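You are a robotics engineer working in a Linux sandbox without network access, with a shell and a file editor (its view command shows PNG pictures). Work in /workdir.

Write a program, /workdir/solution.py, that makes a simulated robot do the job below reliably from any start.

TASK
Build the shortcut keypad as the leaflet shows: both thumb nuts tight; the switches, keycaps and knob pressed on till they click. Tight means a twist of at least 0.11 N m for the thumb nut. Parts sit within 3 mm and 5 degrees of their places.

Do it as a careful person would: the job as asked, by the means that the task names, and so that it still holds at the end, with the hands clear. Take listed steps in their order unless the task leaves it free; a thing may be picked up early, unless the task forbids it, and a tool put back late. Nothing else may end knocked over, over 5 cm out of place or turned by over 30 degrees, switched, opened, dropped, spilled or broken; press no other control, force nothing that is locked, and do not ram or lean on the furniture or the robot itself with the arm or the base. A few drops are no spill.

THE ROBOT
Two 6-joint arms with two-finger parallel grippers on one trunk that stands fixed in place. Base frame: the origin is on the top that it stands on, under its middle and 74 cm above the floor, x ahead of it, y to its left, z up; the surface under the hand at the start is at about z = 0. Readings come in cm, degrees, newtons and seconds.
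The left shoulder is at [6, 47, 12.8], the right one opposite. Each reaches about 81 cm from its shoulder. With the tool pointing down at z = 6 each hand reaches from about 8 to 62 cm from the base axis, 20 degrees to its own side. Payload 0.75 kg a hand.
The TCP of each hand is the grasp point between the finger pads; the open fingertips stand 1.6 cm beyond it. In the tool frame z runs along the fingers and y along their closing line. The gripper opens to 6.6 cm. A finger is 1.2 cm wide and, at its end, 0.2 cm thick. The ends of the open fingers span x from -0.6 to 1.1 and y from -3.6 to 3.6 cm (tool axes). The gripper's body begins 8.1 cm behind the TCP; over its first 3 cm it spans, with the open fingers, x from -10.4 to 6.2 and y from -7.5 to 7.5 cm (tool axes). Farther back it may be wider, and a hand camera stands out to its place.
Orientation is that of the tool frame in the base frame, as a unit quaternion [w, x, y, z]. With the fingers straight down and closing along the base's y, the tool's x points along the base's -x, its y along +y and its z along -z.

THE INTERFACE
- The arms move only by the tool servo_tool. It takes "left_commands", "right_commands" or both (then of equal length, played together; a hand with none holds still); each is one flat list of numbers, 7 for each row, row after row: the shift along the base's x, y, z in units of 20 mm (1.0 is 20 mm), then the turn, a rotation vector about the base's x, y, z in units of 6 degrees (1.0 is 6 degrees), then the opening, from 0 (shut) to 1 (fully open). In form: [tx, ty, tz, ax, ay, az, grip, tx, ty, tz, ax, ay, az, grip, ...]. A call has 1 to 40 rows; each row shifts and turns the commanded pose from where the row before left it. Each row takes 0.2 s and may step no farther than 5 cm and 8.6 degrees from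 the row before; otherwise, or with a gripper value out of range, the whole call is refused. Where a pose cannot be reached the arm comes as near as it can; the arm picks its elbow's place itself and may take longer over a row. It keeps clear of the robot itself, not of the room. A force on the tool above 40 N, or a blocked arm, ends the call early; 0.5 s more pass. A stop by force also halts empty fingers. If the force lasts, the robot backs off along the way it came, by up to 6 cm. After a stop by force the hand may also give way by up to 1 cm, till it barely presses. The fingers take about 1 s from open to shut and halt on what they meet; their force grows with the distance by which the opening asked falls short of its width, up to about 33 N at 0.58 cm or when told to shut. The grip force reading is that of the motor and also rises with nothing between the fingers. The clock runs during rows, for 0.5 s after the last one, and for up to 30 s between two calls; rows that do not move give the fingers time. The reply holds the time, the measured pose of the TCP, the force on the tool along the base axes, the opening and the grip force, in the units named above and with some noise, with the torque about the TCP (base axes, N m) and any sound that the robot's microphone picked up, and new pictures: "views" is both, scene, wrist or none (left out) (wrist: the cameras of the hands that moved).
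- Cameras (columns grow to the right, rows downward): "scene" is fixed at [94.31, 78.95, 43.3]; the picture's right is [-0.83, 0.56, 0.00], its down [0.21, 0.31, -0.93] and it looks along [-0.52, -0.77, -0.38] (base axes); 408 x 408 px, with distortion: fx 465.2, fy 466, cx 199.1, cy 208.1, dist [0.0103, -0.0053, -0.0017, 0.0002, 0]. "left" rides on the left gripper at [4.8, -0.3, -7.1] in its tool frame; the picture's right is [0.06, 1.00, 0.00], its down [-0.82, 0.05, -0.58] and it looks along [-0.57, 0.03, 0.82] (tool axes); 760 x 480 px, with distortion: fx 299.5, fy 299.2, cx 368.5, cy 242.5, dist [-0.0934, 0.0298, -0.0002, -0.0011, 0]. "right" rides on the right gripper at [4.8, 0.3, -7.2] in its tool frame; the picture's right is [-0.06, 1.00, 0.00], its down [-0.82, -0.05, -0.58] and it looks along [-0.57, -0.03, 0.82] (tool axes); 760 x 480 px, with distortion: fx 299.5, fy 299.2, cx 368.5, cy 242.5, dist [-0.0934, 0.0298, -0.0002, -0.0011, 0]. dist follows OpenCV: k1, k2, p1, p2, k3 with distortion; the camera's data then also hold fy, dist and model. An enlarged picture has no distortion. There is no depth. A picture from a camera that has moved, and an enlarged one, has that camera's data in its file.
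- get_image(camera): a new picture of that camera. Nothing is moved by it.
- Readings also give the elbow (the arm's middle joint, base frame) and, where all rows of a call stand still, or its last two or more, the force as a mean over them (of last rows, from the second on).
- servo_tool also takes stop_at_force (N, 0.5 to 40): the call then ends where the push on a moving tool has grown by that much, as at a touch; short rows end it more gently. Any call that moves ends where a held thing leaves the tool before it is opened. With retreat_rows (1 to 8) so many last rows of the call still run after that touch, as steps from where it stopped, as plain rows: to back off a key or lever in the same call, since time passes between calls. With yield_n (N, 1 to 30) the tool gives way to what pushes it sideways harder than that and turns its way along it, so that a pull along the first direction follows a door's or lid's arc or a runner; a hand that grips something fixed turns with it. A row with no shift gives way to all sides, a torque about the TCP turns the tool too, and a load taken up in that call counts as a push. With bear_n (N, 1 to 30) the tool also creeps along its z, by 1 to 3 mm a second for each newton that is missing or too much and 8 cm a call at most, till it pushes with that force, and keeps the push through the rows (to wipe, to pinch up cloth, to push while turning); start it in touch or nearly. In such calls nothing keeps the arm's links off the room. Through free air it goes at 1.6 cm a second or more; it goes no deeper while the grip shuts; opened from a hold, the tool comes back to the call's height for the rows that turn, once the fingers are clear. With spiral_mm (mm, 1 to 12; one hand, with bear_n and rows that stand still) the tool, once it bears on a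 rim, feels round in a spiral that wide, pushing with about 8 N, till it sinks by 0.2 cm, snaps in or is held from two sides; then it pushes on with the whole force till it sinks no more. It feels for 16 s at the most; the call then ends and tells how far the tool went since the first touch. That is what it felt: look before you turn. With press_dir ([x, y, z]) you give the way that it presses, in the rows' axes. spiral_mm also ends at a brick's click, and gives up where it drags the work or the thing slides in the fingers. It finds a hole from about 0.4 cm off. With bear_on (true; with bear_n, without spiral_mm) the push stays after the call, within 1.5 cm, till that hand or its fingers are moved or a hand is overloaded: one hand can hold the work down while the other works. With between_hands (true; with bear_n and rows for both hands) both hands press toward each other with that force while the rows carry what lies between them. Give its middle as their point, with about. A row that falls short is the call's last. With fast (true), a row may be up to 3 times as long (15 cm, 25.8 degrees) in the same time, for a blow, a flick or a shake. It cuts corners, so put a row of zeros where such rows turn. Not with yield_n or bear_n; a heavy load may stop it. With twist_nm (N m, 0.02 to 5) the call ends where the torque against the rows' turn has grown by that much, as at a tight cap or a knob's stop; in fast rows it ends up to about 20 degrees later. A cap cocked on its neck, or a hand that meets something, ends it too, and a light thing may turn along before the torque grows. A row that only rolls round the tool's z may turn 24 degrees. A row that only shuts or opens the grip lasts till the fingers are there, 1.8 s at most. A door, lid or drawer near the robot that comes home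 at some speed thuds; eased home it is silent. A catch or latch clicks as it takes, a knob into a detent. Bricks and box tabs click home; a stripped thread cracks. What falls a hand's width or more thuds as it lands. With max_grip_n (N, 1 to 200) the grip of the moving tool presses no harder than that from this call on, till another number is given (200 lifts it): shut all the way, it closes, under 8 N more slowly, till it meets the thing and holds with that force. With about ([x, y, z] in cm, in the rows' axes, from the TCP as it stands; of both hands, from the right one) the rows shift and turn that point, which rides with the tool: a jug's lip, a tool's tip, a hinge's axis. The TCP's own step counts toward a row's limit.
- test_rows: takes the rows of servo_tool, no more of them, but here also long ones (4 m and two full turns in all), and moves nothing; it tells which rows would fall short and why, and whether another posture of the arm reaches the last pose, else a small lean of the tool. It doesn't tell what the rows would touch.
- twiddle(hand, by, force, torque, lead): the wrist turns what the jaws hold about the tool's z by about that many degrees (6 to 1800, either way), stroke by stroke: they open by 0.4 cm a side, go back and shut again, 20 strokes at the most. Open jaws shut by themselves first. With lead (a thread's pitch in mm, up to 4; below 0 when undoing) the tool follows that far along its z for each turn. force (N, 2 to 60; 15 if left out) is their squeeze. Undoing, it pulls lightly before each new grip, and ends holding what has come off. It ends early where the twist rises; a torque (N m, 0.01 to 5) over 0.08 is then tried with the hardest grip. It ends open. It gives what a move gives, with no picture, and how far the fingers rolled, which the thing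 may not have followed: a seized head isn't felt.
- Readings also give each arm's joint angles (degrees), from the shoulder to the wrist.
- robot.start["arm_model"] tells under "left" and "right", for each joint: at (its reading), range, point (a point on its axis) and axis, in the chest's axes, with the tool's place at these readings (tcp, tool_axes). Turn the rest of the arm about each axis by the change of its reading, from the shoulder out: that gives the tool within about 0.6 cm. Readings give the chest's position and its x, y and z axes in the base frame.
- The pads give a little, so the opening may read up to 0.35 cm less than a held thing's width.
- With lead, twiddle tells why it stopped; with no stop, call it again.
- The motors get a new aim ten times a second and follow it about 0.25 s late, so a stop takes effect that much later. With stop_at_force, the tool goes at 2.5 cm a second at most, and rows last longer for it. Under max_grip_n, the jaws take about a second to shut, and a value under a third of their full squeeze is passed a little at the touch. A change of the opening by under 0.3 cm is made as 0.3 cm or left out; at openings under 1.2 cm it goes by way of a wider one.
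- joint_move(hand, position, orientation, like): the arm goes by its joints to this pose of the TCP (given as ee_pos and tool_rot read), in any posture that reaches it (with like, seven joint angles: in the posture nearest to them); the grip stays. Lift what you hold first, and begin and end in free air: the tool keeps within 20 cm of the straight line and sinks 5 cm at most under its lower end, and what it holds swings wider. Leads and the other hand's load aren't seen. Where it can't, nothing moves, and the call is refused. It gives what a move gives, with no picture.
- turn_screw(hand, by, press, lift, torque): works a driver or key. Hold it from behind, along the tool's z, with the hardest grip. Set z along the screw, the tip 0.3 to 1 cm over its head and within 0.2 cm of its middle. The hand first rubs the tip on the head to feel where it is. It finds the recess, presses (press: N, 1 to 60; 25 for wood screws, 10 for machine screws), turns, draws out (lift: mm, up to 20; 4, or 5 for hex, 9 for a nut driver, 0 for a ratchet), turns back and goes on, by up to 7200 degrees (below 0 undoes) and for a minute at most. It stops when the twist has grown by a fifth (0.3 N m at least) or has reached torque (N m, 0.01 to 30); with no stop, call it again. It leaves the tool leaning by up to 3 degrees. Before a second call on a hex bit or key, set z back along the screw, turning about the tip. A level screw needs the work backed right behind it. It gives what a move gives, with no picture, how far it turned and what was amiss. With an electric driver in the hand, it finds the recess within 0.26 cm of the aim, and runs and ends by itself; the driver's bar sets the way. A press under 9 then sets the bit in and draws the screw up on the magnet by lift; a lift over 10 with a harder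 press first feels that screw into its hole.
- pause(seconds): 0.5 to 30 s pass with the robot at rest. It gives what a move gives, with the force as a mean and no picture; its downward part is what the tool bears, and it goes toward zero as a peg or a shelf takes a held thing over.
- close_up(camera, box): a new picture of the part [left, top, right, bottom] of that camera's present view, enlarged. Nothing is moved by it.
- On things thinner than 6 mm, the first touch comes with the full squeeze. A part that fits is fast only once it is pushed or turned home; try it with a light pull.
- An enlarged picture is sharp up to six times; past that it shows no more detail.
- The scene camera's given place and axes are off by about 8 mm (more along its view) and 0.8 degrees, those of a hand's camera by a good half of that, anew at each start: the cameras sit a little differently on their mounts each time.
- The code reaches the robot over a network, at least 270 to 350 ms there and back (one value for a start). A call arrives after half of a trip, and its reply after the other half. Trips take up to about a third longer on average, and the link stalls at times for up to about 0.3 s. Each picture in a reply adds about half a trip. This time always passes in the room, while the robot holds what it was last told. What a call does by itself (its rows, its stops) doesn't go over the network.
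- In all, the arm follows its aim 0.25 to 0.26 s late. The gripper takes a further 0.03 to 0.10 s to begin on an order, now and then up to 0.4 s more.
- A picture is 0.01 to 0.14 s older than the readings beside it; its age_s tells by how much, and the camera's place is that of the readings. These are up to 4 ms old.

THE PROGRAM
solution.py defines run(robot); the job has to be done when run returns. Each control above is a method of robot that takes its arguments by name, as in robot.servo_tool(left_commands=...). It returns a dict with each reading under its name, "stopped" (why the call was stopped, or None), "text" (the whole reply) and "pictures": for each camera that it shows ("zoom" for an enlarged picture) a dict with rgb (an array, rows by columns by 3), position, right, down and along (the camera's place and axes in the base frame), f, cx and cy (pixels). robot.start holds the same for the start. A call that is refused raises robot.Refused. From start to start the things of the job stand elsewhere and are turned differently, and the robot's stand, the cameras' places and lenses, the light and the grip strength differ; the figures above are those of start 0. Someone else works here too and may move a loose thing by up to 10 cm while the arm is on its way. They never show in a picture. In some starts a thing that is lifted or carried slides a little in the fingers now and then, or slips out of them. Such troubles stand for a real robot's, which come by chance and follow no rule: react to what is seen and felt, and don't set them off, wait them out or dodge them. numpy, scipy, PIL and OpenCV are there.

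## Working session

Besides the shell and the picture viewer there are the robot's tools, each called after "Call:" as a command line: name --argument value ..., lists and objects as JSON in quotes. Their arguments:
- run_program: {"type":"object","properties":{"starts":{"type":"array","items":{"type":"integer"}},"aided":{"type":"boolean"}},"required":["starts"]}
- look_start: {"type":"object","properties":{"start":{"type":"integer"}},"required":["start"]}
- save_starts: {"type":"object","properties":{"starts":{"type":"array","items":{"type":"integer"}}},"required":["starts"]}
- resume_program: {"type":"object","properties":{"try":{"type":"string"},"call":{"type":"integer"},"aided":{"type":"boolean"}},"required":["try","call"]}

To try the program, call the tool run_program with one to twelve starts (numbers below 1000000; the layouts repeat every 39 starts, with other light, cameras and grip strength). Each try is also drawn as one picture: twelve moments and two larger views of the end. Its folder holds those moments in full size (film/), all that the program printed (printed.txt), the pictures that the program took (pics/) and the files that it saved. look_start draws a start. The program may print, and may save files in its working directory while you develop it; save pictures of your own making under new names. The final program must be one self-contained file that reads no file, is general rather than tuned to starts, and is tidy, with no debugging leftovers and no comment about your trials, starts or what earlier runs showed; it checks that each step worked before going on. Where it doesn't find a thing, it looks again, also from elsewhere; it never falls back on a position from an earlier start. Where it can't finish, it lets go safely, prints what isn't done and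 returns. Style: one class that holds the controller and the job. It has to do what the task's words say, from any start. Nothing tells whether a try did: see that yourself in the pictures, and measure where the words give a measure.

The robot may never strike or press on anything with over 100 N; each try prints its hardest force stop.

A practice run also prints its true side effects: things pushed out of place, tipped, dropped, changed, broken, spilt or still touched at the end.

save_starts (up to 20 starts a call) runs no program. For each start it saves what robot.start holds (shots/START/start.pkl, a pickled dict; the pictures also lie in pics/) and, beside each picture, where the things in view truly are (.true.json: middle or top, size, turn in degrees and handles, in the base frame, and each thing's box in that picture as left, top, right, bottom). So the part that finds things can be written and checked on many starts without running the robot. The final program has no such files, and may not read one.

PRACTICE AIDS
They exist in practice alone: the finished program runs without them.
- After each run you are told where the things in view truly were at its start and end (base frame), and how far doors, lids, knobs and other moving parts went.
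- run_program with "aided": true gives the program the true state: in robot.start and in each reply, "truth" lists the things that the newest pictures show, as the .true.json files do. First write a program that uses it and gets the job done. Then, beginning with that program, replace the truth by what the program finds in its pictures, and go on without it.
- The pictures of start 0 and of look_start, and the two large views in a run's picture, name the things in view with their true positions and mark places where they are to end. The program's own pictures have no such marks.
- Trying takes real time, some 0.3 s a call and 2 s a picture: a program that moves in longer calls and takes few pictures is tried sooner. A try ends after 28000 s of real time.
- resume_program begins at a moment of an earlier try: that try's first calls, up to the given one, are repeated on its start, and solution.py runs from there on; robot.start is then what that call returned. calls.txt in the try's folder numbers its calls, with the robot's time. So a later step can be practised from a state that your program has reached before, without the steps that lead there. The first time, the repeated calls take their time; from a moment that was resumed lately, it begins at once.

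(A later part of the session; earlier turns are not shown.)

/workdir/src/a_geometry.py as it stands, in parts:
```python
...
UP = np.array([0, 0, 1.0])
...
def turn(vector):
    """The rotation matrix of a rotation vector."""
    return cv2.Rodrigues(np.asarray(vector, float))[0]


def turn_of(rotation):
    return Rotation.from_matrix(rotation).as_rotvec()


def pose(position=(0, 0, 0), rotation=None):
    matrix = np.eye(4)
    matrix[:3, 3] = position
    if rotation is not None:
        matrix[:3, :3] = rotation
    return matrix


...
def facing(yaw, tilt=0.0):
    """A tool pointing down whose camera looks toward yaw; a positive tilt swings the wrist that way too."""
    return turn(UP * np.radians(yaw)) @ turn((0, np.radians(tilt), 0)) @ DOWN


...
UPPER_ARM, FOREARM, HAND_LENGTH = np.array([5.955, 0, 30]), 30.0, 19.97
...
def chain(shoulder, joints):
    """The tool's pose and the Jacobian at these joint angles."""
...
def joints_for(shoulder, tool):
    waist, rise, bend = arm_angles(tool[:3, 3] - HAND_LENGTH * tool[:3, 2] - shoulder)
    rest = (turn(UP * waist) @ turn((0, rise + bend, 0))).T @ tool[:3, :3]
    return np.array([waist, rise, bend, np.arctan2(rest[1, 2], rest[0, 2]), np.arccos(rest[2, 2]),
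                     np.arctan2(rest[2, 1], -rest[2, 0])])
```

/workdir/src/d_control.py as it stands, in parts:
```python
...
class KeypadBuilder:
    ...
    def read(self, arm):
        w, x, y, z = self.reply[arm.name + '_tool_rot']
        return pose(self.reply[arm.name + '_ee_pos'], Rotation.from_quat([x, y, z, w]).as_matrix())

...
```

```bash
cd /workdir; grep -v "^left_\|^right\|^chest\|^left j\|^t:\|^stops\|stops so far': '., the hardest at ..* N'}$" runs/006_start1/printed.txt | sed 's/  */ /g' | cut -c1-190
```

```text
[{'name': 'keypad case', 'centre': [43.8, -1.9, 1.6], 'size': [20.4, 5.4, 3.2], 'yaw': 89.0, 'tilt': 0, 'foot_top_z': [0.0, 3.2]}, {'name': 'brass weight', 'centre': [52.7, -28.0, 0.9], 'siz
 2.5 [42.54 -7.8 21.28] err [-0.04 -0.14 -0.04 0.57 -0.23 -0.12] w [0.29 0.94 0.6 0.5 0.58 0.4 ] g [-0.01 -0.01 -0.02 0. -0.03 0. ] F [-0.7, 0.0, 2.3]
 4.6 [44. -8. 18.] err [ 0.07 0.01 -1.16 -0.69 1.15 -0.11] w [0.23 1.39 0.34 0.5 0.49 0.41] g [-0.03 0.24 0.13 0. -0.05 0.01] F [15.4, 15.2, 5.8]
 8.9 [44. -8. 7.] err [-0.35 -0.11 0.18 -1.51 0.08 -0.64] w [0.36 1.47 0.64 0.74 0.77 0.08] g [ 0.01 0.17 0.57 -0.19 0.63 0.17] F [9.8, 10.3, -0.4]
up 10.8 [44.13 -8.13 9. ] err [-0.13 -0.16 0.22 -0.38 0.47 0.14] w [0.4 1.37 0.47 0.77 0.37 0.08] g [ 0.03 0.02 0.57 -0.21 0.99 0.19] F [0.1, 1.3, -5.3]
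down 12.9 [44. -8. 7.] err [-0.53 0.14 -0.29 -0.38 0.25 0.6 ] w [0.19 1.4 0.31 0.74 0.34 0.08] g [ 0.09 -0. 0.71 -0.17 1.09 0.11] F [1.0, 0.9, 3.8]
 fine 14.6 [44.08 -7.99 7. ] err [-0.04 -0.11 -0.25 0.03 -0.06 -0.17] w [0.17 1.41 0.45 0.74 0.35 0.08] g [ 0.08 0.06 0.87 -0.16 1.03 0.09] F [-9.4, -7.9, 1.2]
 again 16.2 [44.08 -7.99 7. ] err [-0.06 -0. -0.11 -0.13 0.26 -0.13] w [0.16 1.39 0.44 0.74 0.31 0.08] g [ 0.09 0.07 0.87 -0.16 1.08 0.13] F [-8.6, -8.8, -1.7]
 sink 17.9 [44.08 -7.99 6.5 ] err [ 0.03 -0.01 -0.09 -0.06 0.01 -0.08] w [0.16 1.38 0.44 0.74 0.3 0.09] g [ 0.09 0.1 0.87 -0.16 1.07 0.15] F [0.7, 0.7, 4.0]
up 20.0 [44.36 -6.7 9. ] err [ 0.28 -0.03 -0.1 -0.78 -0.8 0.47] w [0.12 1.32 0.34 0.22 0.26 0.1 ] g [ 0.06 0.23 0.76 -0.57 1.09 0.04] F [-9.7, -10.0, -1.7]
down 22.1 [44. -8. 7.] err [ 0.01 0.19 0.17 0.11 -0.14 -0.18] w [0.18 1.33 0.41 0.24 0.28 0.18] g [ 0.08 0.26 0.61 -0.57 1.12 0.19] F [11.4, 10.1, -1.0]
 fine 23.8 [44.11 -8.08 7. ] err [-0.03 -0.09 -0.14 0.03 0.1 -0.15] w [0.15 1.33 0.36 0.24 0.28 0.17] g [ 0.06 0.26 0.73 -0.58 1.12 0.17] F [0.1, 0.2, 3.6]
 again 25.6 [44.11 -8.08 7. ] err [ 0.16 0.15 0.38 0.61 -0.35 0.2 ] w [0.15 1.32 0.23 0.24 0.28 0.15] g [ 0.07 0.24 0.52 -0.6 1.16 0.12] F [9.3, 8.0, -2.1]
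 sink 27.2 [44.11 -8.08 6.5 ] err [-0.12 -0.22 -0.12 0.19 -0.06 -0.17] w [0.15 1.46 0.14 0.24 0.16 0.15] g [ 0.05 0.02 0.87 -0.57 0.83 0.1 ] F [-1.6, -1.5, 2.4]
up 29.3 [43.38 -7.96 9. ] err [ 0.01 -0.01 0.01 0.03 0.1 -0.15] w [0.17 1.47 0.14 0.26 0.15 0.12] g [ 0.04 0.04 0.85 -0.54 0.86 0.14] F [1.0, -0.7, -5.5]
down 31.4 [44. -8. 7.] err [ 0.01 -0.11 -0.28 -0.54 0.01 -0.08] w [0.16 1.41 0.14 0.26 0.16 0.14] g [ 0.04 0.12 0.87 -0.54 0.87 0.18] F [-5.9, -3.9, 1.2]
 fine 33.1 [43.72 -8.03 7. ] err [ 0.08 0.23 0.25 0.11 -0.04 0.32] w [0.14 1.46 0.25 0.25 0.23 0.13] g [ 0.04 0.22 0.64 -0.52 1. 0.14] F [6.5, 5.6, -2.8]
 again 34.8 [43.72 -8.03 7. ] err [-0.02 0.19 0.41 0.27 -0.02 0.16] w [0.14 1.45 0.3 0.25 0.28 0.13] g [ 0.04 0.21 0.51 -0.51 1.09 0.14] F [11.5, 10.4, 0.3]
 sink 36.5 [43.72 -8.03 6.5 ] err [-0.04 0.02 -0.15 0.03 0.24 0.03] w [0.14 1.42 0.3 0.25 0.28 0.12] g [ 0.04 0.26 0.51 -0.51 1.1 0.13] F [1.2, 0.8, 3.4]
up 38.6 [43.27 -8.54 9. ] err [ 0.2 -0.15 0.37 -0.13 -0.42 0.11] w [0.1 1.39 0.23 0.17 0.19 0.13] g [ 0.03 0.22 0.36 -0.67 1.23 0.1 ] F [2.5, 3.6, -4.5]
down 40.7 [44. -8. 7.] err [-0.11 0.05 -0.08 0.11 0.32 0.04] w [0.1 1.37 0.23 0.1 0.2 0.12] g [ 0.03 0.25 0.37 -0.55 1.25 0.07] F [-2.9, -3.3, 1.6]
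 fine 42.4 [43.96 -7.95 7. ] err [ 0.11 -0.03 0.05 0.37 0.07 0.09] w [0.07 1.37 0.23 0.1 0.2 0.09] g [ 0.02 0.24 0.37 -0.55 1.25 0. ] F [2.3, 2.9, -4.9]
 again 44.0 [43.96 -7.95 7. ] err [ 0.16 -0.07 0.14 0.29 -0.01 0.08] w [0.07 1.37 0.27 0.16 0.2 0.09] g [ 0.02 0.24 0.31 -0.47 1.25 0. ] F [7.4, 5.8, -3.5]
 sink 45.7 [43.96 -7.95 6.5 ] err [ 0.05 -0.25 -0.23 -0.22 0.17 -0.06] w [0.07 1.36 0.23 0.16 0.19 0.09] g [ 0.02 0.26 0.38 -0.47 1.22 0. ] F [1.9, 0.8, 3.7]
up 48.0 [43.87 -6.63 9. ] err [-0.03 -0.28 -0.34 -0.29 0.08 0.01] w [0.12 1.38 0.35 0.14 0.28 0.13] g [ 0.03 0.24 0.59 -0.54 1.11 -0.06] F [-9.1, -8.3, -1.5]
down 49.9 [44. -8. 7.] err [-0.07 0.02 0.17 -0.05 0.02 -0.16] w [0.15 1.34 0.36 0.16 0.31 0.19] g [ 0.04 0.18 0.57 -0.57 1.18 0.06] F [12.4, 10.3, -0.6]
 fine 51.6 [43.92 -7.96 7. ] err [ 0.04 0.06 -0.16 0.27 0. -0. ] w [0.15 1.34 0.42 0.16 0.31 0.15] g [ 0.04 0.19 0.69 -0.57 1.16 -0.04] F [-8.1, -8.0, -0.9]
 again 53.3 [43.92 -7.96 7. ] err [-0.01 0.04 0.18 0.19 0.1 -0.15] w [0.15 1.32 0.4 0.16 0.28 0.09] g [ 0.04 0.16 0.66 -0.56 1.22 0.04] F [0.1, 1.4, -5.8]
 sink 55.0 [43.92 -7.96 6.5 ] err [ 0.06 -0.05 -0.21 0.19 0.1 -0.15] w [0.11 1.3 0.36 0.16 0.22 0.08] g [ 0.02 0.19 0.73 -0.56 1.1 0.02] F [0.1, 1.0, 3.8]
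up 57.2 [44.09 -8.74 9. ] err [ 0.18 0.12 0.42 0.19 -0.26 0.13] w [0.11 1.31 0.25 0.15 0.14 0.09] g [ 0.06 0.31 0.42 -0.57 1.21 -0. ] F [8.3, 5.8, -1.6]
down 59.3 [44. -8. 7.] err [-0.04 -0.05 0.01 -0.13 -0.26 0.13] w [0.1 1.35 0.19 0.18 0.1 0.1 ] g [ 0.07 0.23 0.53 -0.62 1.14 -0.04] F [1.3, 0.3, 3.4]
 fine 61.0 [43.89 -8.05 7. ] err [-0.04 0.1 -0.01 0.21 -0.09 0.07] w [0.1 1.35 0.18 0.18 0.1 0.12] g [ 0.08 0.22 0.55 -0.62 1.14 -0.09] F [8.2, 7.1, -2.6]
 again 62.7 [43.89 -8.05 7. ] err [ 0.05 -0.01 0.16 0.27 -0.18 0.14] w [0.08 1.34 0.18 0.18 0.1 0.09] g [ 0.07 0.2 0.55 -0.62 1.14 -0.15] F [8.4, 8.4, -0.7]
 sink 64.4 [43.89 -8.05 6.5 ] err [ 0.11 -0.06 -0.17 -0.22 0.19 -0.22] w [0.08 1.27 0.18 0.18 0.13 0.08] g [ 0.07 0.29 0.56 -0.62 1.21 -0.1 ] F [1.7, 1.0, 3.5]
 68.7 [ 42. -25. 15.] err [ 0.18 0.18 0.47 0.92 -0.57 0.23] w [0.08 1.21 0.24 0.2 0.18 0.08] g [ 0.07 0.16 0.39 -0.35 1.13 -0.32] F [8.2, 5.1, -0.6]
 71.2 [41.61 24.99 26.02] err [ 0.07 0.11 -0.37 0. 0.8 -0.11] w [0.28 0.63 0.84 0.5 0.48 0.39] g [0.01 0.03 0.02 0. 0.01 0. ] F [-8.7, 5.4, -7.0]
 74.0 [30. 29. 18.] err [-0.04 0.14 -0.26 0.69 -0.23 0.34] w [0.13 0.6 0.57 0.44 0.31 0.17] g [ 0.04 0.05 0.1 0.04 -0.01 -0.06] F [7.8, -6.1, 2.9]
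 76.8 [30. 29. 7.] err [-0.36 -0.12 0.31 -0.46 -0.23 0.34] w [0.33 0.89 0.55 0.31 0.29 0.38] g [ 0.08 -0.07 0.47 -0.24 -0.02 -0.29] F [0.1, -2.4, 5.4]
up 78.6 [28.99 28.79 9. ] err [-0.04 -0.17 0.25 -0.46 0.23 -0.11] w [0.29 0.83 0.41 0.25 0.13 0.42] g [ 0.08 -0.07 0.24 -0.32 0.18 -0.25] F [-0.6, 0.7, -6.7]
down 80.7 [30. 29. 7.] err [-0.12 0.29 -0.03 -0.11 0.11 -0.46] w [0.15 0.92 0.29 0.31 0.1 0.2 ] g [ 0.08 -0.08 0.41 -0.26 0.18 0.04] F [1.1, -2.2, 4.5]
 fine 82.4 [29.98 29.06 7. ] err [-0.1 0.18 -0.19 0.34 0. 0. ] w [0.12 0.92 0.29 0.31 0.1 0.11] g [ 0.07 -0.09 0.42 -0.34 0.18 -0.01] F [-5.7, 4.1, 0.9]
 again 84.1 [29.98 29.06 7. ] err [-0.12 0.05 0.01 0. -0.23 0. ] w [0.12 0.86 0.29 0.31 0.1 0.11] g [ 0.07 -0.12 0.42 -0.34 0.17 -0.01] F [1.2, 0.0, -5.8]
 sink 85.8 [29.98 29.06 6.5 ] err [ 0.04 0.1 0.04 0.11 -0.11 0.11] w [0.08 0.88 0.29 0.31 0.11 0.1 ] g [ 0.08 -0.15 0.43 -0.33 0.18 -0.01] F [1.5, -0.7, 4.4]
up 87.8 [30.36 28.35 9. ] err [ 0.01 0.07 0. 0.34 -0.23 0.11] w [0.07 0.87 0.3 0.31 0.1 0.08] g [ 0.07 -0.16 0.45 -0.32 0.2 -0.1 ] F [1.8, -1.6, -3.6]
down 90.0 [30. 29. 7.] err [ 0.15 -0.14 0.01 0. 0.23 0.11] w [0.06 0.78 0.4 0.27 0.16 0.08] g [ 0.08 0.01 0.27 -0.39 0.29 -0.09] F [1.9, -1.0, 4.6]
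 fine 91.6 [29.98 29.09 7. ] err [-0.03 -0.08 -0.04 -0.11 0.46 0.11] w [0.06 0.8 0.41 0.27 0.16 0.08] g [ 0.08 0.02 0.27 -0.39 0.29 -0.09] F [7.1, -5.9, -1.0]
 again 93.3 [29.98 29.09 7. ] err [ 0.06 0.05 -0.02 0.23 -0.46 -0.46] w [0.06 0.77 0.38 0.14 0.16 0.08] g [ 0.06 -0.03 0.34 -0.2 0.29 -0.08] F [7.3, -5.0, -1.6]
 sink 95.0 [29.98 29.09 6.5 ] err [-0. -0.04 -0.09 0. 0. -0.11] w [0.08 0.74 0.37 0.14 0.13 0.08] g [ 0.06 0.02 0.34 -0.2 0.24 -0.08] F [0.7, 0.7, 4.2]
up 97.3 [28.74 30.51 9. ] err [-0.09 -0.07 -0.01 -0.46 -0.11 -0.11] w [0.08 0.7 0.34 0.14 0.22 0.08] g [ 0.05 -0.2 0.46 -0.25 0.09 0.04] F [6.5, -5.8, -1.5]
down 99.4 [30. 29. 7.] err [-0.21 0.07 -0.19 -0.11 0.34 -0.11] w [0.06 0.71 0.45 0.14 0.18 0.08] g [ 0.04 -0.17 0.66 -0.25 0. 0.04] F [-6.2, 5.0, 0.6]
 fine 101.1 [30.16 29.09 7. ] err [-0.01 -0.03 0.01 -0.46 -0.11 -0.11] w [0.06 0.71 0.46 0.14 0.18 0.13] g [ 0.06 -0.16 0.67 -0.22 0.01 0.15] F [-7.3, 5.1, -2.2]
 again 102.8 [30.16 29.09 7. ] err [-0. 0.02 0.05 0.11 -0.34 -0.11] w [0.06 0.71 0.48 0.1 0.2 0.11] g [ 0.04 -0.15 0.7 -0.07 -0.04 0.09] F [-6.2, 4.9, -2.2]
 sink 104.5 [30.16 29.09 6.5 ] err [-0.12 -0.08 0.14 -0.23 0.11 -0.11] w [0.08 0.74 0.48 0.1 0.24 0.08] g [ 0.03 -0.25 0.7 -0.17 0.03 0.14] F [1.4, -2.0, 4.9]
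up 106.5 [29.69 30.46 9. ] err [ 0. -0.19 0.06 -0.23 0.11 0.34] w [0.16 0.77 0.44 0.1 0.22 0.18] g [ 0.02 -0.2 0.63 -0.09 0.07 -0.11] F [0.0, -0.5, -6.3]
down 108.6 [30. 29. 7.] err [-0.06 -0.03 0.04 0. 0.11 0.34] w [0.09 0.78 0.44 0.1 0.25 0.08] g [-0.02 -0.2 0.63 -0.1 0.14 -0.34] F [-4.9, 4.1, 0.1]
 fine 110.3 [30.24 29.22 7. ] err [-0.01 -0.05 -0.03 -0.34 0.34 -0.23] w [0.06 0.77 0.45 0.1 0.25 0.08] g [ 0.03 -0.18 0.64 -0.06 0.16 -0.16] F [-5.7, 3.6, 0.7]
 again 112.0 [30.24 29.22 7. ] err [ 0.01 -0.06 0. -0.34 0.23 -0.23] w [0.06 0.77 0.45 0.19 0.25 0.18] g [ 0.03 -0.16 0.64 -0.26 0.18 0. ] F [7.6, -5.7, -1.7]
 sink 113.7 [30.24 29.22 6.5 ] err [ 0.05 0.1 -0.02 0. -0.34 -0.23] w [0.08 0.79 0.39 0.16 0.21 0.2 ] g [ 0.04 -0.18 0.72 -0.19 0.07 0.05] F [1.8, -0.4, 4.6]
up 115.8 [30.36 27.79 9. ] err [ 0.06 0.04 -0.03 0.23 -0.11 0.23] w [0.11 0.82 0.38 0.16 0.21 0.18] g [ 0.06 -0.13 0.7 -0.17 0.08 -0.01] F [-0.7, 0.8, -7.1]
down 117.8 [30. 29. 7.] err [-0.03 0. 0.15 0.23 -0.11 0.34] w [0.13 0.81 0.41 0.16 0.27 0.26] g [ 0.05 -0.12 0.65 -0.18 0.21 -0.15] F [0.1, -1.8, 4.5]
 fine 119.5 [30. 29.08 7. ] err [ 0.08 0. 0.02 0.11 -0.23 -0.11] w [0.1 0.81 0.42 0.16 0.26 0.23] g [ 0.06 -0.11 0.63 -0.18 0.2 -0.09] F [1.9, -2.1, 3.8]
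 again 121.2 [30. 29.08 7. ] err [-0.03 -0.12 0. 0. -0.11 0. ] w [0.07 0.81 0.42 0.16 0.26 0.23] g [ 0.05 -0.11 0.64 -0.18 0.2 -0.09] F [4.1, -4.9, -1.4]
 sink 122.9 [30. 29.08 6.5 ] err [ 0.09 -0.11 0.09 0. -0.11 0.11] w [0.09 0.8 0.45 0.16 0.27 0.23] g [ 0.04 -0.09 0.56 -0.18 0.23 -0.09] F [1.2, -1.1, 4.6]
up 125.0 [30.4 29.43 9. ] err [ 0.04 -0.05 0. 0.23 -0.11 0.11] w [0.12 0.83 0.41 0.16 0.26 0.28] g [ 0.02 -0.04 0.5 -0.13 0.26 -0.23] F [-1.0, -0.6, -6.4]
down 127.1 [30. 29. 7.] err [ 0.09 0.02 0.05 0.23 -0.11 0.11] w [0.16 0.82 0.45 0.16 0.29 0.28] g [ 0.04 -0.01 0.44 -0.13 0.31 -0.23] F [2.1, -0.1, 4.7]
 fine 128.8 [30.08 28.86 7. ] err [-0.02 -0.09 0.06 0.23 -0.23 0.11] w [0.12 0.83 0.44 0.16 0.29 0.23] g [ 0.01 -0.03 0.43 -0.14 0.32 -0.32] F [-6.7, 5.9, -1.2]
 again 130.5 [30.08 28.86 7. ] err [-0.1 0.04 -0.11 -0.11 0.11 -0.23] w [0.1 0.83 0.39 0.11 0.29 0.17] g [ 0.02 -0.03 0.52 -0.22 0.32 -0.22] F [0.4, -1.0, 3.4]
 sink 132.2 [30.08 28.86 6.5 ] err [-0.03 0. 0. -0.34 -0.11 0. ] w [0.1 0.86 0.36 0.11 0.25 0.17] g [ 0.02 -0.09 0.58 -0.22 0.21 -0.22] F [1.0, -1.1, 5.3]
open 0.0
 139.2 [30. 29. 7.] err [-0.06 -0.07 -0.02 -0.11 0. -0.34] w [0.16 0.85 0.38 0.11 0.27 0.16] g [-0. -0.09 0.6 -0.22 0.17 -0.2 ] F [-0.6, -0.4, -5.8]
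 141.3 [30. 29. 3.] err [-0.02 0.02 -0.04 0. 0. 0.11] w [0.17 0.85 0.37 0.11 0.26 0.13] g [-0.01 -0.06 0.62 -0.27 0.13 -0.25] F [1.5, -2.3, 3.6]
press 143.0 [30. 29. 2.5] err [-0.06 -0.09 -0.02 0.11 0.23 -0.23] w [0.17 0.85 0.37 0.11 0.26 0.13] g [-0.01 -0.06 0.62 -0.27 0.13 -0.25] F [0.6, -1.0, 3.5]
 dq [ 0.01 0.74 -0.07 0.08 -0.65 0.28] [0.19, 0.23, 0.02] [29.94 28.91 2.48]
press 144.7 [30. 29. 2.] err [ 0.07 -0.12 -0.02 0. 0. 0. ] w [0.17 0.85 0.37 0.11 0.26 0.13] g [-0.01 -0.06 0.62 -0.27 0.13 -0.25] F [1.8, -2.4, 4.3]
 dq [ 0.31 0.68 0. 0.02 -0.42 0.29] [0.12, 0.23, 0.04] [30.07 28.88 1.98]
press 146.4 [30. 29. 1.5] err [ 0.04 -0.05 0.21 -0.11 0. 0.11] w [0.17 0.85 0.37 0.11 0.26 0.13] g [-0.01 -0.06 0.62 -0.27 0.13 -0.25] F [0.8, -3.7, 15.6]
 dq [ 0.15 1.16 -0.05 0.15 -0.78 0.37] [0.18, 0.37, -0.02] [30.04 28.95 1.71]
press 148.1 [30. 29. 1.] err [ 0.04 -0.05 0.71 -0.11 -0.23 0.11] w [0.17 0.85 0.37 0.11 0.26 0.13] g [-0.01 -0.06 0.62 -0.27 0.13 -0.25] F [-4.0, 1.4, 31.6]
 dq [ 0.3 2. 0.12 -0.04 -1.6 0.74] [0.26, 0.63, 0.01] [30.04 28.95 1.71]
 149.8 [30. 29. 2.5] err [-0.08 0.01 -0.06 -0.11 0. 0.23] w [0.17 0.85 0.37 0.11 0.26 0.13] g [-0.01 -0.06 0.62 -0.27 0.13 -0.25] F [-1.4, 1.1, -7.2]
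 151.5 [30. 29. 2.] err [-0.01 0.02 -0.08 0.11 0.23 0.23] w [0.17 0.85 0.37 0.11 0.26 0.13] g [-0.01 -0.06 0.62 -0.27 0.13 -0.25] F [0.3, -1.7, 4.1]
 ! 78 servo_tool 157.0 stopped in row 4 (left hand): the force on the tool passed its limit at 43 N (the readings are from after the stop); the commanded pose is now the measured one {'stops
stopped in row 4 (left hand): the force on the tool passed its limit at 43 N (the readings are from after the stop); the commanded pose is now the measured one
after 158.8 [30. 29. 4.] err [ 0.21 -0.25 0. -0.23 0. 0.11] w [0.17 0.85 0.36 0.11 0.26 0.13] g [-0.01 -0.07 0.61 -0.28 0.12 -0.24] F [-0.8, -0.2, -6.2]
after 160.7 [30. 29. 7.] err [ 0.06 0.04 -0.03 -0.34 0. 0. ] w [0.12 0.84 0.37 0.11 0.27 0.1 ] g [-0.01 -0.12 0.64 -0.27 0.08 -0.21] F [-0.8, 0.2, -6.5]
 164.3 [35. 5. 7.] err [-0.07 -0.28 -0.76 0. 0.46 0.23] w [0.06 0.63 0.37 0.15 0.31 0.08] g [-0.04 0.63 0.55 -0.06 -0.09 -0.37] F [-8.7, 12.2, -1.6]
 166.3 [35. 5. 3.] err [-0.03 -0.05 -0.02 -0.23 0. -0.23] w [0.06 0.64 0.31 0.2 0.21 0.08] g [-0.04 0.63 0.58 -0.1 -0.18 -0.24] F [1.5, -3.0, 3.7]
press 168.0 [35. 5. 2.5] err [-0.06 0.06 0.06 0. 0. -0.23] w [0.06 0.64 0.31 0.2 0.21 0.08] g [-0.04 0.63 0.58 -0.1 -0.18 -0.24] F [2.2, -2.2, 4.1]
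 dq [ 0.17 0.22 -0.53 0.18 0.01 0.04] [0.19, 0.2, 0.04] [34.94 5.06 2.56]
press 169.7 [35. 5. 2.] err [-0.09 0.12 -0.1 0.34 0.23 -0.34] w [0.06 0.64 0.31 0.2 0.21 0.08] g [-0.04 0.63 0.58 -0.1 -0.18 -0.24] F [-2.0, 2.7, 1.5]
 dq [ 0.11 -0.06 -0.36 0.17 -0.3 -0.18] [0.17, 0.16, -0.01] [34.91 5.12 1.9 ]
press 171.4 [35. 5. 1.5] err [-0.04 0.03 0.31 0. 0. -0.34] w [0.06 0.64 0.31 0.2 0.21 0.08] g [-0.04 0.63 0.58 -0.1 -0.18 -0.24] F [-0.1, 0.0, 11.7]
 dq [ 0.11 0.34 -0.25 0.18 -0.39 -0.18] [0.28, 0.29, 0.04] [34.96 5.03 1.81]
press 173.1 [35. 5. 1.] err [-0.04 0.03 0.81 0. 0. -0.34] w [0.06 0.64 0.31 0.2 0.21 0.08] g [-0.04 0.63 0.58 -0.1 -0.18 -0.24] F [0.7, -0.4, 19.1]
 dq [ 0.12 0.74 0.05 0.18 -1.09 -0.17] [0.44, 0.43, -0.04] [34.96 5.03 1.81]
press 174.8 [35. 5. 0.5] err [-0.05 0.05 1.31 -0.34 -0.34 -0.34] w [0.06 0.64 0.31 0.2 0.21 0.08] g [-0.04 0.63 0.58 -0.1 -0.18 -0.24] F [-1.3, 1.9, 22.4]
 dq [ 0.15 1.52 -0.35 0.09 -0.99 -0.1 ] [0.42, 0.45, -0.07] [34.95 5.05 1.81]
press 176.7 [35. 5. 0.] err [-0.05 0.05 1.81 -0.57 -0.46 -0.46] w [0.06 0.64 0.31 0.2 0.21 0.08] g [-0.04 0.63 0.58 -0.1 -0.18 -0.24] F [-6.7, 9.1, 26.8]
 dq [ 0.1 2.12 -0.4 0.13 -1.28 -0.32] [0.39, 0.45, -0.15] [34.95 5.05 1.81]
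 ! 89 servo_tool 178.8 stopped in row 5 (left hand): the force on the tool passed its limit at 40 N (the readings are from after the stop); the commanded pose is now the measured one {'stops
press 178.8 [35. 5. -0.5] err [-0.04 0.05 2.32 -0.57 -0.46 -0.57] w [0.06 0.64 0.31 0.2 0.21 0.08] g [-0.04 0.63 0.58 -0.1 -0.18 -0.24] F [0.7, -1.0, 1.2]
 dq [0. 0. 0. 0. 0. 0.] [0.03, 0.12, 0.02] [34.96 5.05 1.82]
press 180.6 [35. 5. -1.] err [ 0.01 -0.16 2.82 -1.26 -1.03 -0.69] w [0.06 0.64 0.31 0.2 0.21 0.08] g [-0.04 0.63 0.58 -0.1 -0.18 -0.24] F [-10.6, 14.3, 29.0]
 dq [ 0.22 3.19 -0.3 -0.09 -1.57 -0.38] [0.36, 0.35, -0.18] [35.01 4.84 1.82]
 182.3 [35. 5. 2.5] err [ 0.26 -0.33 0.53 -0.57 -0.34 -0.11] w [0.06 0.64 0.31 0.2 0.21 0.08] g [-0.04 0.63 0.58 -0.1 -0.18 -0.24] F [-7.8, 9.3, -1.3]
 184.0 [35. 5. 2.] err [ 0.29 -0.36 0.84 -0.8 -0.69 -0.11] w [0.06 0.64 0.31 0.2 0.21 0.08] g [-0.04 0.63 0.58 -0.1 -0.18 -0.24] F [3.5, -4.0, 3.4]
after 193.7 [35. 5. 4.] err [ 0.08 -0.07 -1.21 0.11 0.11 -0.23] w [0.06 0.68 0.32 0.2 0.22 0.08] g [-0.03 0.72 0.6 -0.12 -0.18 -0.23] F [-5.8, 9.4, -2.7]
after 195.8 [35. 5. 7.] err [-0.08 0.22 -1.53 1.49 0.92 -0.23] w [0.06 0.92 0.39 0.2 0.23 0.08] g [-0.01 1.32 0.84 -0.19 -0.21 -0.2 ] F [-2.0, 1.8, -6.6]
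```

```bash
cd /workdir/dev; cat > lib.py <<'E'
import glob
exec(''.join(open(f).read() for f in sorted(glob.glob('/workdir/src/[a-z]_*.py')))+open('/workdir/src/dev_hooks.py').read())
E
cat > k3.py <<'E'
from lib import *
L=pickle.load(open('../runs/006_start1/log.pkl','rb'));st=pickle.load(open('../shots/1/start.pkl','rb'))
SH={'left':np.array([6,47,12.8]),'right':np.array([6,-47,12.8])}
def rd(r,h):
    w,x,y,z=r[h+'_tool_rot'];return pose(r[h+'_ee_pos'],Rotation.from_quat([x,y,z,w]).as_matrix())
def elbow(h,q): return SH[h]+turn(UP*q[0])@turn((0,q[1],0))@UPPER_ARM
def qread(r,h):
    a=np.radians(np.delete(r[h+'_joint angles'],2));return a*([-1,1,1,-1,1,-1] if h=='left' else 1)
def qfine(r,h):
    T=rd(r,h);q=joints_for(SH[h],T);qr=qread(r,h)
    for _ in range(2):
        P,J=chain(SH[h],q);e=elbow(h,q);Je=np.array([(elbow(h,q+d)-e)/1e-5 for d in np.eye(6)*1e-5]).T
        A=np.vstack([J[:3]/.005,J[3:]/np.radians(.04),Je/.005]);b=np.r_[(T[:3,3]-P[:3,3])/.005,turn_of(T[:3,:3]@P[:3,:3].T)/np.radians(.04),(r[h+'_elbow']-e)/.005]
        q=q+np.linalg.lstsq(A,b,rcond=None)[0]
    return q,b
if __name__=='__main__':
  for h in('right','left'):
    print(h,st[h+'_ee_pos'],st[h+'_tool_rot'])
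    aim=pose(np.array(st[h+'_ee_pos'])-(0,0,.0),facing(0));pq=qfine(st,h)[0]
    for n,k,r in L:
        if h+'_commands' not in k: continue
        for row in np.reshape(k[h+'_commands'],(-1,7)): aim=pose(aim[:3,3]+2*row[:3],turn(np.radians(6*row[3:6]))@aim[:3,:3])
        if r['stopped'] or 'bear_n' in k: break
        q,b=qfine(r,h);qc=joints_for(SH[h],aim);J=chain(SH[h],q)[1];J[:3]/=100
        print(r['t'],'dq',np.degrees(q-pq),'e',np.degrees(qc-q),'rd',np.degrees(qread(r,h)-q).round(1),'res',np.abs(b).max().round(1),'F',r[h+'_contact_force']);pq=q
E
python3 k3.py | sed 's/  */ /g'; grep -n -A12 "! 7[78] " ../runs/006_start1/printed.txt | cut -c1-200 | head -40;  grep -B22 "! 78 " ../runs/006_start1/printed.txt | head -8
```

```text
right [34.54, -7.8, 21.28] [-0.003, -0.001, 1.0, -0.005]
2.5 dq [ -6.98 21.87 -39.61 -0.04 16.97 -6.88] e [-0.28 -3.2 7.61 0.12 -3.79 -0.33] rd [-0.1 -0. -0. 0.1 0.1 -0. ] res 3.0 F [-0.7, 0.0, 2.3]
4.6 dq [-1.36 -2.23 13.36 0.33 -9.89 -1.15] e [-0.12 -3.54 3.25 -0.19 -2.27 -0.38] rd [ 0. 0. 0. 0. -0.1 -0.1] res 3.7 F [15.4, 15.2, 5.8]
8.9 dq [ -3.24 -12.87 43.01 10.33 -40.38 83.72] e [-0.61 -1.88 0.72 1.41 -1.5 -1.03] rd [-0.1 -0. -0. 0.2 -0.1 -0.2] res 6.0 F [9.8, 10.3, -0.4]
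10.8 dq [-0.95 -0.83 -2.35 1.39 3.13 -1.53] e [-0.45 -1.96 0.03 1.26 -1.03 -0.96] rd [-0. 0. -0.1 -0. 0.1 0. ] res 9.8 F [0.1, 1.3, -5.3]
12.9 dq [ 0.81 0.95 3.28 0.11 -4.46 -0.57] e [-0.13 0.93 0.14 1.16 -1.37 -0.76] rd [-0. 0.1 -0.1 0.1 0.1 -0. ] res 5.7 F [1.0, 0.9, 3.8]
14.6 dq [-0.62 0.21 -0.38 0.11 -0.19 0.06] e [-0.4 0.82 -0.52 1.05 -1.18 -0.75] rd [-0. -0. 0.1 0.2 -0.2 -0.2] res 2.6 F [-9.4, -7.9, 1.2]
16.2 dq [-0.03 0.24 -0.68 0.3 0.74 -0.03] e [-0.03 0.71 -0.34 0.74 -1.03 -0.75] rd [ 0. -0.1 0.1 -0.1 -0.2 0.1] res 4.3 F [-8.6, -8.8, -1.7]
17.9 dq [ 0.08 0.13 0.72 -0.31 -1.23 -0.06] e [-0.44 0.83 0.31 1.06 -1.26 -1.07] rd [-0.1 0. 0. 0.2 0. -0.2] res 3.7 F [0.7, 0.7, 4.0]
20.0 dq [ 0.89 1.48 -7.59 -1.4 5.8 1.79] e [-0.15 0.34 0.3 0.59 -1.06 -0.5 ] rd [ 0.1 0.1 -0.2 -0.1 0.1 0. ] res 5.2 F [-9.7, -10.0, -1.7]
22.1 dq [-0.68 -1.95 6.93 1.31 -4.96 -1.27] e [-0.61 -2.07 0.88 1.39 -1.47 -1.42] rd [ 0. -0. -0. 0.1 -0. -0.1] res 4.8 F [11.4, 10.1, -1.0]
23.8 dq [-0.42 -0.09 0.77 0.31 -0.39 -0.64] e [-0.4 0.73 0.21 1.07 -1.1 -1.1 ] rd [ 0.1 0.1 -0.1 0. 0.2 -0.1] res 4.8 F [0.1, 0.2, 3.6]
25.6 dq [-0.01 -0.01 -0.92 0.16 0.39 -0.34] e [-0.11 -2.07 0.51 0.92 -1.47 -0.91] rd [-0. -0. 0. 0.1 -0. -0. ] res 4.2 F [9.3, 8.0, -2.1]
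27.2 dq [-0.02 -0.01 1.91 -0.1 -1.34 0.09] e [-0.14 1.05 -0.37 1.02 -0.87 -0.83] rd [-0. -0. 0.1 0.2 -0.1 -0.3] res 4.0 F [-1.6, -1.5, 2.4]
29.3 dq [ 0.71 -1.89 -1.9 -0.43 3.61 1.62] e [-0.11 -2. -0.04 0.7 -0.75 -0.84] rd [-0. 0.1 -0.1 0. 0.1 -0.1] res 5.2 F [1.0, -0.7, -5.5]
31.4 dq [-0.33 2.33 0.31 -0.46 -2.05 -0.72] e [-0.52 0.59 0.42 1.15 -1.36 -1.4 ] rd [-0. 0. -0.1 0.2 0.1 -0.2] res 4.4 F [-5.9, -3.9, 1.2]
33.1 dq [ 0.17 -0.54 0.04 0.67 -0.03 -0.42] e [-0.25 -2.32 1.19 1.29 -1.71 -1.08] rd [ 0. 0.1 -0. 0. 0.1 -0.1] res 6.4 F [6.5, 5.6, -2.8]
34.8 dq [ 0. -0.42 0.45 0.13 -0.19 0.11] e [-0.58 -2.03 1.08 1.17 -1.74 -0.92] rd [ 0. 0. -0.1 0.1 -0. -0.1] res 4.0 F [11.5, 10.4, 0.3]
36.5 dq [-0.13 0.64 0.94 0.15 -1.11 -0.31] e [-0.46 0.59 0.79 1. -1.56 -1.09] rd [ 0.1 -0. -0. 0. 0. -0.1] res 5.6 F [1.2, 0.8, 3.4]
38.6 dq [-0.33 -3.14 -0.51 -0.54 3.3 0.36] e [-0.2 -2.02 0.61 0.83 -1.44 -0.52] rd [ 0.1 0. 0.1 -0.2 -0.1 0.2] res 7.3 F [2.5, 3.6, -4.5]
40.7 dq [ 0.18 3.24 -0.78 0.58 -2.06 -0.28] e [-0.21 0.62 0.4 1.01 -1.71 -0.99] rd [ 0. -0. 0.1 0.1 -0.1 -0.2] res 0.3 F [-2.9, -3.3, 1.6]
42.4 dq [-0.16 -0.07 -0.09 0.06 -0.15 -0.26] e [-0.3 -2.07 0.42 0.96 -1.54 -0.8 ] rd [-0. 0. -0. 0.1 0. -0.1] res 5.3 F [2.3, 2.9, -4.9]
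44.0 dq [-0.04 -0.12 0.02 -0.08 -0.01 -0. ] e [ 0.04 -2. 0.94 0.64 -1.54 -0.35] rd [ 0. 0.1 -0.1 0. 0. 0. ] res 5.9 F [7.4, 5.8, -3.5]
45.7 dq [-0.02 0.44 0.86 -0.08 -0.77 -0.06] e [-0.01 0.64 0.6 0.71 -1.57 -0.59] rd [ 0. 0. -0. -0.1 -0. 0.1] res 3.7 F [1.9, 0.8, 3.7]
48.0 dq [ 1.33 0.48 -5.6 -1.05 4.92 2.59] e [-0.11 0.56 -0.05 1.01 -1.2 -0.61] rd [-0. -0.1 0.2 0.2 -0.2 -0.1] res 4.9 F [-9.1, -8.3, -1.5]
49.9 dq [-1.09 -1.06 4.88 0.92 -4.03 -1.98] e [-0.42 -1.81 0.58 1.06 -1.58 -1.08] rd [-0. -0. -0. -0.2 0. 0.1] res 4.8 F [12.4, 10.3, -0.6]
51.6 dq [-0.02 0.33 0.11 0.25 -0.47 -0.37] e [-0.02 0.71 -0.32 0.8 -1.13 -0.7 ] rd [ 0. 0.1 -0. -0.1 -0. 0. ] res 1.5 F [-8.1, -8.0, -0.9]
53.3 dq [ 0.02 -0.33 -0.1 -0.05 0.39 0.3 ] e [-0.46 -1.77 -0.15 0.86 -1.05 -0.85] rd [ 0.1 -0. -0. -0.1 0.1 0. ] res 5.0 F [0.1, 1.4, -5.8]
55.0 dq [-0.16 0.57 0.77 0.25 -1.19 -0.53] e [-0.24 0.68 0.38 0.6 -1.27 -0.73] rd [ 0.1 0. 0. -0.2 -0. 0.1] res 3.0 F [0.1, 1.0, 3.8]
57.2 dq [-0.59 -2.29 -2.18 -0.68 4.16 0.23] e [-0.37 -1.9 0.59 0.9 -1.4 -0.71] rd [ 0. 0. -0.1 0.1 0. -0.1] res 4.0 F [8.3, 5.8, -1.6]
59.3 dq [ 0.86 1.84 1.45 -0.27 -3. 0.3 ] e [-0.24 0.84 0.53 1.46 -1.52 -0.78] rd [-0.1 -0. 0.1 0.2 -0.1 -0.3] res 5.6 F [1.3, 0.3, 3.4]
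61.0 dq [-0.1 -0.23 0.57 0.81 -0.59 -0.41] e [-0.07 -1.8 0.27 0.66 -0.93 -0.26] rd [ 0.1 0. -0.1 -0.2 0.2 0.1] res 8.0 F [8.2, 7.1, -2.6]
62.7 dq [-0.1 -0.2 0.01 -0.14 0.07 -0.09] e [-0.29 -1.68 0.44 0.8 -1. -0.62] rd [-0. 0. -0.1 -0. 0.1 -0.1] res 7.3 F [8.4, 8.4, -0.7]
64.4 dq [-0.09 0.9 -0.01 0.02 -0.29 0.18] e [-0.01 0.56 0.67 0.78 -1.55 -0.64] rd [ 0.1 0. -0. -0.3 0.1 0.2] res 5.5 F [1.7, 1.0, 3.5]
68.7 dq [-10.33 -21.8 15.62 -11.89 14.68 -96.41] e [ 0.1 -1.58 0.85 -0.56 -1.12 0.35] rd [ 0.1 0. 0. -0.2 -0.1 0.1] res 5.6 F [8.2, 5.1, -0.6]
left [33.59, 25.02, 26.01] [-0.004, 0.002, 1.0, 0.003]
71.2 dq [ 7.14 13.9 -17.49 -0.26 4.2 7.21] e [-0.07 0.08 -0.25 0.15 -0.37 -0.24] rd [-0.1 0.1 -0. 0. 0. -0.1] res 11.9 F [-8.7, 5.4, -7.0]
74.0 dq [ -5.72 -23.52 43.97 0.92 -21.33 -6.5 ] e [-0.37 -1.12 0.66 0.19 -0.79 -0.47] rd [-0. -0. 0. 0. 0.1 0.1] res 3.8 F [7.8, -6.1, 2.9]
76.8 dq [ -0.16 6.87 14.06 -0.97 -21.56 0.12] e [ 0.35 0.94 0.39 -0.46 -0.98 0.61] rd [ 0. 0. -0. -0. 0. 0.1] res 2.2 F [0.1, -2.4, 5.4]
78.6 dq [-1.11 -2.49 -1.46 -0.19 4.22 -0.58] e [-0.19 -0.71 -0.32 -0.27 -0.71 -0.28] rd [ 0.1 -0. 0. -0.1 0. 0.2] res 7.4 F [-0.6, 0.7, -6.7]
80.7 dq [ 1.9 3.11 1.5 0.38 -4.33 2.07] e [-0.07 1.25 -0.03 0.25 -0.94 -0.34] rd [ 0.1 -0. 0. -0.1 -0.1 0.2] res 9.1 F [1.1, -2.2, 4.5]
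82.4 dq [-0.37 0.3 0.01 0.52 -0.18 -1.11] e [-0.06 1.07 -0.76 -0.27 -0.76 0.07] rd [-0. -0. 0. -0.1 0. 0.1] res 4.3 F [-5.7, 4.1, 0.9]
84.1 dq [-0.02 -0.3 -0.1 -0.34 0.08 0.17] e [-0.26 -0.57 -0.57 0.07 -0.85 -0.44] rd [-0.1 -0. 0.1 0. -0.1 -0.1] res 9.2 F [1.2, 0.0, -5.8]
85.8 dq [ 0.24 0.73 0.19 0.03 -0.85 0.11] e [-0.18 1.25 0.13 0.04 -0.98 -0.15] rd [-0. -0. 0. 0.1 -0. 0.1] res 2.9 F [1.5, -0.7, 4.4]
87.8 dq [-1.04 -1.29 -3.95 0.52 5.24 -1.28] e [-0.04 -0.54 -0.48 -0.46 -0.69 0.19] rd [ 0.1 -0.1 0.1 -0.3 0.1 0.3] res 9.0 F [1.8, -1.6, -3.6]
90.0 dq [ 0.94 1.26 2.91 -0.89 -4.13 1.38] e [-0.14 0.86 0.57 -0.06 -1.06 -0.1 ] rd [-0. -0. -0. 0.1 0.2 -0. ] res 3.7 F [1.9, -1.0, 4.6]
91.6 dq [ 0.19 -0.3 0.47 -0.33 -0.04 0.37] e [-0.13 -0.63 0.34 0.27 -1.02 -0.16] rd [-0.1 0.1 -0. 0.2 0. -0.2] res 6.2 F [7.1, -5.9, -1.0]
93.3 dq [-0.35 -0.35 0.37 1.13 -0.55 -0.38] e [ 0. -0.36 0.02 -0.21 -0.47 -0.13] rd [ 0.1 0. -0.1 -0.2 0.2 0.4] res 8.0 F [7.3, -5.0, -1.6]
95.0 dq [ 0.08 0.91 0.22 -0.51 -0.72 0.01] e [ 0.07 0.79 0.32 -0.32 -0.95 0.03] rd [ 0. -0.1 0.1 -0.1 -0. 0.2] res 3.2 F [0.7, 0.7, 4.2]
97.3 dq [ 0.84 -6.31 1.38 -0.32 4.6 1. ] e [ 0.06 -0.41 0.09 0.02 -0.4 -0.2 ] rd [ 0. -0.1 0.1 -0.1 -0.1 0.1] res 8.0 F [6.5, -5.8, -1.5]
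99.4 dq [-0.86 5.67 -1.52 0.02 -3.65 -0.85] e [ 0.03 0.98 -0.96 -0.01 -0.69 -0.12] rd [ 0.1 -0.1 0. -0.1 -0. 0.2] res 9.7 F [-6.2, 5.0, 0.6]
101.1 dq [ 0.33 -0.01 -0.44 0.11 -0.05 0.27] e [-0. 0.99 -0.81 0.16 -0.64 -0.45] rd [ 0.1 -0. -0. -0.1 0. 0.2] res 9.8 F [-7.3, 5.1, -2.2]
102.8 dq [-0.26 0. -0.09 0.62 0.23 -0.59] e [ 0.11 1.13 -0.91 -0.46 -0.36 -0.03] rd [ 0.2 -0. -0. -0.3 -0. 0.3] res 9.7 F [-6.2, 4.9, -2.2]
104.5 dq [ 0.13 0.42 0.42 -0.74 -0.77 0.53] e [ 0.13 1.27 0.05 -0.13 -0.96 -0.24] rd [-0. 0. -0. -0. 0. 0.1] res 1.2 F [1.4, -2.0, 4.9]
106.5 dq [ 1.57 -4.32 -0.43 0.03 4.77 1.08] e [ 0.39 -0.52 -0.59 -0.15 -0.46 0.5 ] rd [-0. -0. -0. 0. 0.1 0. ] res 4.9 F [0.0, -0.5, -6.3]
108.6 dq [-1.89 3.86 0.07 0.22 -3.81 -2. ] e [ 0.1 1.15 -0.74 -0.38 -1.03 0.52] rd [ 0.1 0. 0. -0.1 -0. 0.2] res 8.3 F [-4.9, 4.1, 0.1]
110.3 dq [ 1. 0.29 -0.19 -0.64 -0.08 1.92] e [-0.13 1.07 -0.78 0.26 -0.94 -0.53] rd [-0.1 -0.1 0. 0.1 -0. -0.2] res 3.5 F [-5.7, 3.6, 0.7]
112.0 dq [-0.16 -0.15 0.1 0.27 -0.18 -0.3 ] e [-0.19 -0.42 0.09 0.3 -0.77 -0.68] rd [ 0. 0.1 -0.1 -0. 0.1 0. ] res 3.8 F [7.6, -5.7, -1.7]
113.7 dq [ 0.02 0.41 0.71 0.52 -1.25 -0.26] e [-0.21 1.28 -0.14 0.07 -0.63 -0.68] rd [-0.1 -0. -0. 0.1 -0. -0. ] res 3.5 F [1.8, -0.4, 4.6]
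115.8 dq [-2.09 -0.7 -4.71 0.02 5.65 -2.55] e [-0.28 -0.51 -0.78 -0.11 -0.3 -0.46] rd [-0.1 0. -0.1 0. 0.1 -0.1] res 6.6 F [-0.7, 0.8, -7.1]
117.8 dq [ 1.14 0.12 3.89 0.15 -3.8 0.93] e [ 0.14 1.24 0.2 -0.26 -1.3 0.39] rd [ 0.1 -0.1 0. -0.1 -0.1 0.2] res 6.8 F [0.1, -1.8, 4.5]
119.5 dq [ 0.22 0.01 0.27 0.05 -0.59 0.65] e [ 0.05 1.15 0.1 -0.31 -0.92 0.06] rd [ 0.1 0. -0. -0.1 0. 0.1] res 6.6 F [1.9, -2.1, 3.8]
121.2 dq [-0.17 0. 0.04 -0.24 -0.03 -0.15] e [-0. -0.53 0.14 -0.07 -0.89 -0.3 ] rd [ 0. 0. 0. -0. 0.1 0.1] res 6.5 F [4.1, -4.9, -1.4]
122.9 dq [ 0.16 0.67 0.13 -0.02 -0.72 0.06] e [ 0.13 1.03 0.42 -0.05 -1.18 0.3 ] rd [-0. -0.1 0.1 0. -0. 0. ] res 10.8 F [1.2, -1.1, 4.6]
125.0 dq [ 0.84 -2.39 -2.56 0.3 5.03 0.7 ] e [ 0.3 -0.69 -0.51 -0.34 -0.52 0.57] rd [ 0. 0. -0.1 -0.2 0.2 0.1] res 12.4 F [-1.0, -0.6, -6.4]
127.1 dq [-0.79 1.86 2.15 -0.24 -4.02 -0.68] e [-0.33 1.01 0.4 -0.1 -1.2 -0.45] rd [-0.1 -0. -0. 0.1 0.1 -0. ] res 6.0 F [2.1, -0.1, 4.7]
128.8 dq [-0.53 0.17 -0.22 0.19 -0.01 -0.63] e [ 0.01 1.12 -0.55 -0.29 -1.18 0.04] rd [ 0. 0. 0. -0. -0. 0.1] res 3.4 F [-6.7, 5.9, -1.2]
130.5 dq [ 0.35 -0. 0.39 -0.45 -0.3 0.93] e [ 0.13 1.15 -0.03 -0.09 -0.89 0.04] rd [ 0.1 0. -0.1 -0.1 -0. 0.1] res 3.4 F [0.4, -1.0, 3.4]
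132.2 dq [ 0.12 0.39 0.43 -0.16 -1.12 -0.02] e [ 0.1 1.28 -0.07 0.07 -0.83 -0.23] rd [-0. 0. -0. 0.1 0. -0.1] res 5.2 F [1.0, -1.1, 5.3]
137.5 dq [-0.08 0.26 0.21 0.14 -0.24 -0.15] e [ 0.18 1.02 -0.29 -0.08 -0.59 -0.08] rd [ 0. 0.1 -0. -0.1 0.1 0.1] res 7.7 F [-0.5, 1.4, 1.3]
139.2 dq [-0.06 -0.91 -0.53 0.07 1.4 0.24] e [ 0.36 -0.54 -0.71 -0.14 -0.36 0.13] rd [ 0. -0. 0. -0. -0.1 0.1] res 5.7 F [-0.6, -0.4, -5.8]
141.3 dq [ 0.25 4.91 3.44 -0.12 -8.37 -0.12] e [ 0.14 1.29 -0.15 -0.04 -0.77 -0.15] rd [-0.1 0.1 -0.1 0.1 0.1 -0.1] res 5.0 F [1.5, -2.3, 3.6]
143.0 dq [-0.29 0.86 0.08 0.12 -0.68 -0.03] e [ 0.04 1.13 0.07 -0.17 -1.08 0.13] rd [ 0. 0.1 -0.1 -0. 0.1 0.1] res 1.5 F [0.6, -1.0, 3.5]
144.7 dq [ 0.08 0.9 0.09 0.06 -1.04 -0.19] e [ 0.34 0.95 0.3 -0.23 -1.08 0.15] rd [-0. -0.1 0.1 -0.1 -0.2 0.1] res 3.3 F [1.8, -2.4, 4.3]
146.4 dq [ 0.26 0.17 0.46 -0.36 -0.82 0.4 ] e [ 0.05 1.52 0.14 0.13 -1.3 -0.06] rd [-0.2 0. 0. 0.3 -0. -0.2] res 10.0 F [0.8, -3.7, 15.6]
148.1 dq [-0.23 -0.17 0.22 0.45 -0.34 -0.54] e [ 0.34 2.44 0.21 -0.32 -2. 0.63] rd [ 0. 0.1 -0.1 -0.3 0.1 0.3] res 3.2 F [-4.0, 1.4, 31.6]
149.8 dq [ 0.22 -1.05 -0.46 -0.5 1.85 0.44] e [ 0.03 -0.44 -0.96 0.18 -0.21 -0.05] rd [-0.2 -0. 0.1 0.2 -0. -0.2] res 6.2 F [-1.4, 1.1, -7.2]
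151.5 dq [ 0.07 0.93 0.07 0.05 -0.78 0.04] e [ 0.06 1.07 0. 0.13 -0.99 0.14] rd [-0.1 -0.1 0. 0.3 0. -0.3] res 6.1 F [0.3, -1.7, 4.1]
104:   ! 78 servo_tool 157.0 stopped in row 4 (left hand): the force on the tool passed its limit at 43 N (the readings are from after the stop); the commanded pose is now the measured one {'stops so 
105-t: 157.0
106-left_ee_pos: [30.05, 29.04, 1.7]
107-left_tool_rot: [0.002, -0.001, 1.0, -0.002]
108-left_contact_force: [-0.2, -0.9, 1.2]
109-left_mean force: [-5.23, 2.84, 28.0]
110-left_moment: [0.16, 0.2, -0.05]
111-left_opening: 0.02
112-left_finger_force: 0.3
113-left_joint angles: [36.7, 4.2, 0.0, 129.2, 0.1, 46.4, 36.7]
114-left_elbow: [12.49, 42.09, 42.29]
115-right_ee_pos: [42.05, -25.11, 16.25]
116-right_tool_rot: [0.011, -0.001, 1.0, 0.01]
t: 155.3
left_ee_pos: [30.03, 28.98, 1.67]
left_tool_rot: [0.001, -0.001, 1.0, -0.002]
left_contact_force: [-1.7, -0.4, 15.1]
left_mean force: [-2.01, 0.24, 14.19]
left_moment: [0.2, 0.32, -0.04]
left_opening: 0.0
left_finger_force: 16.7
```

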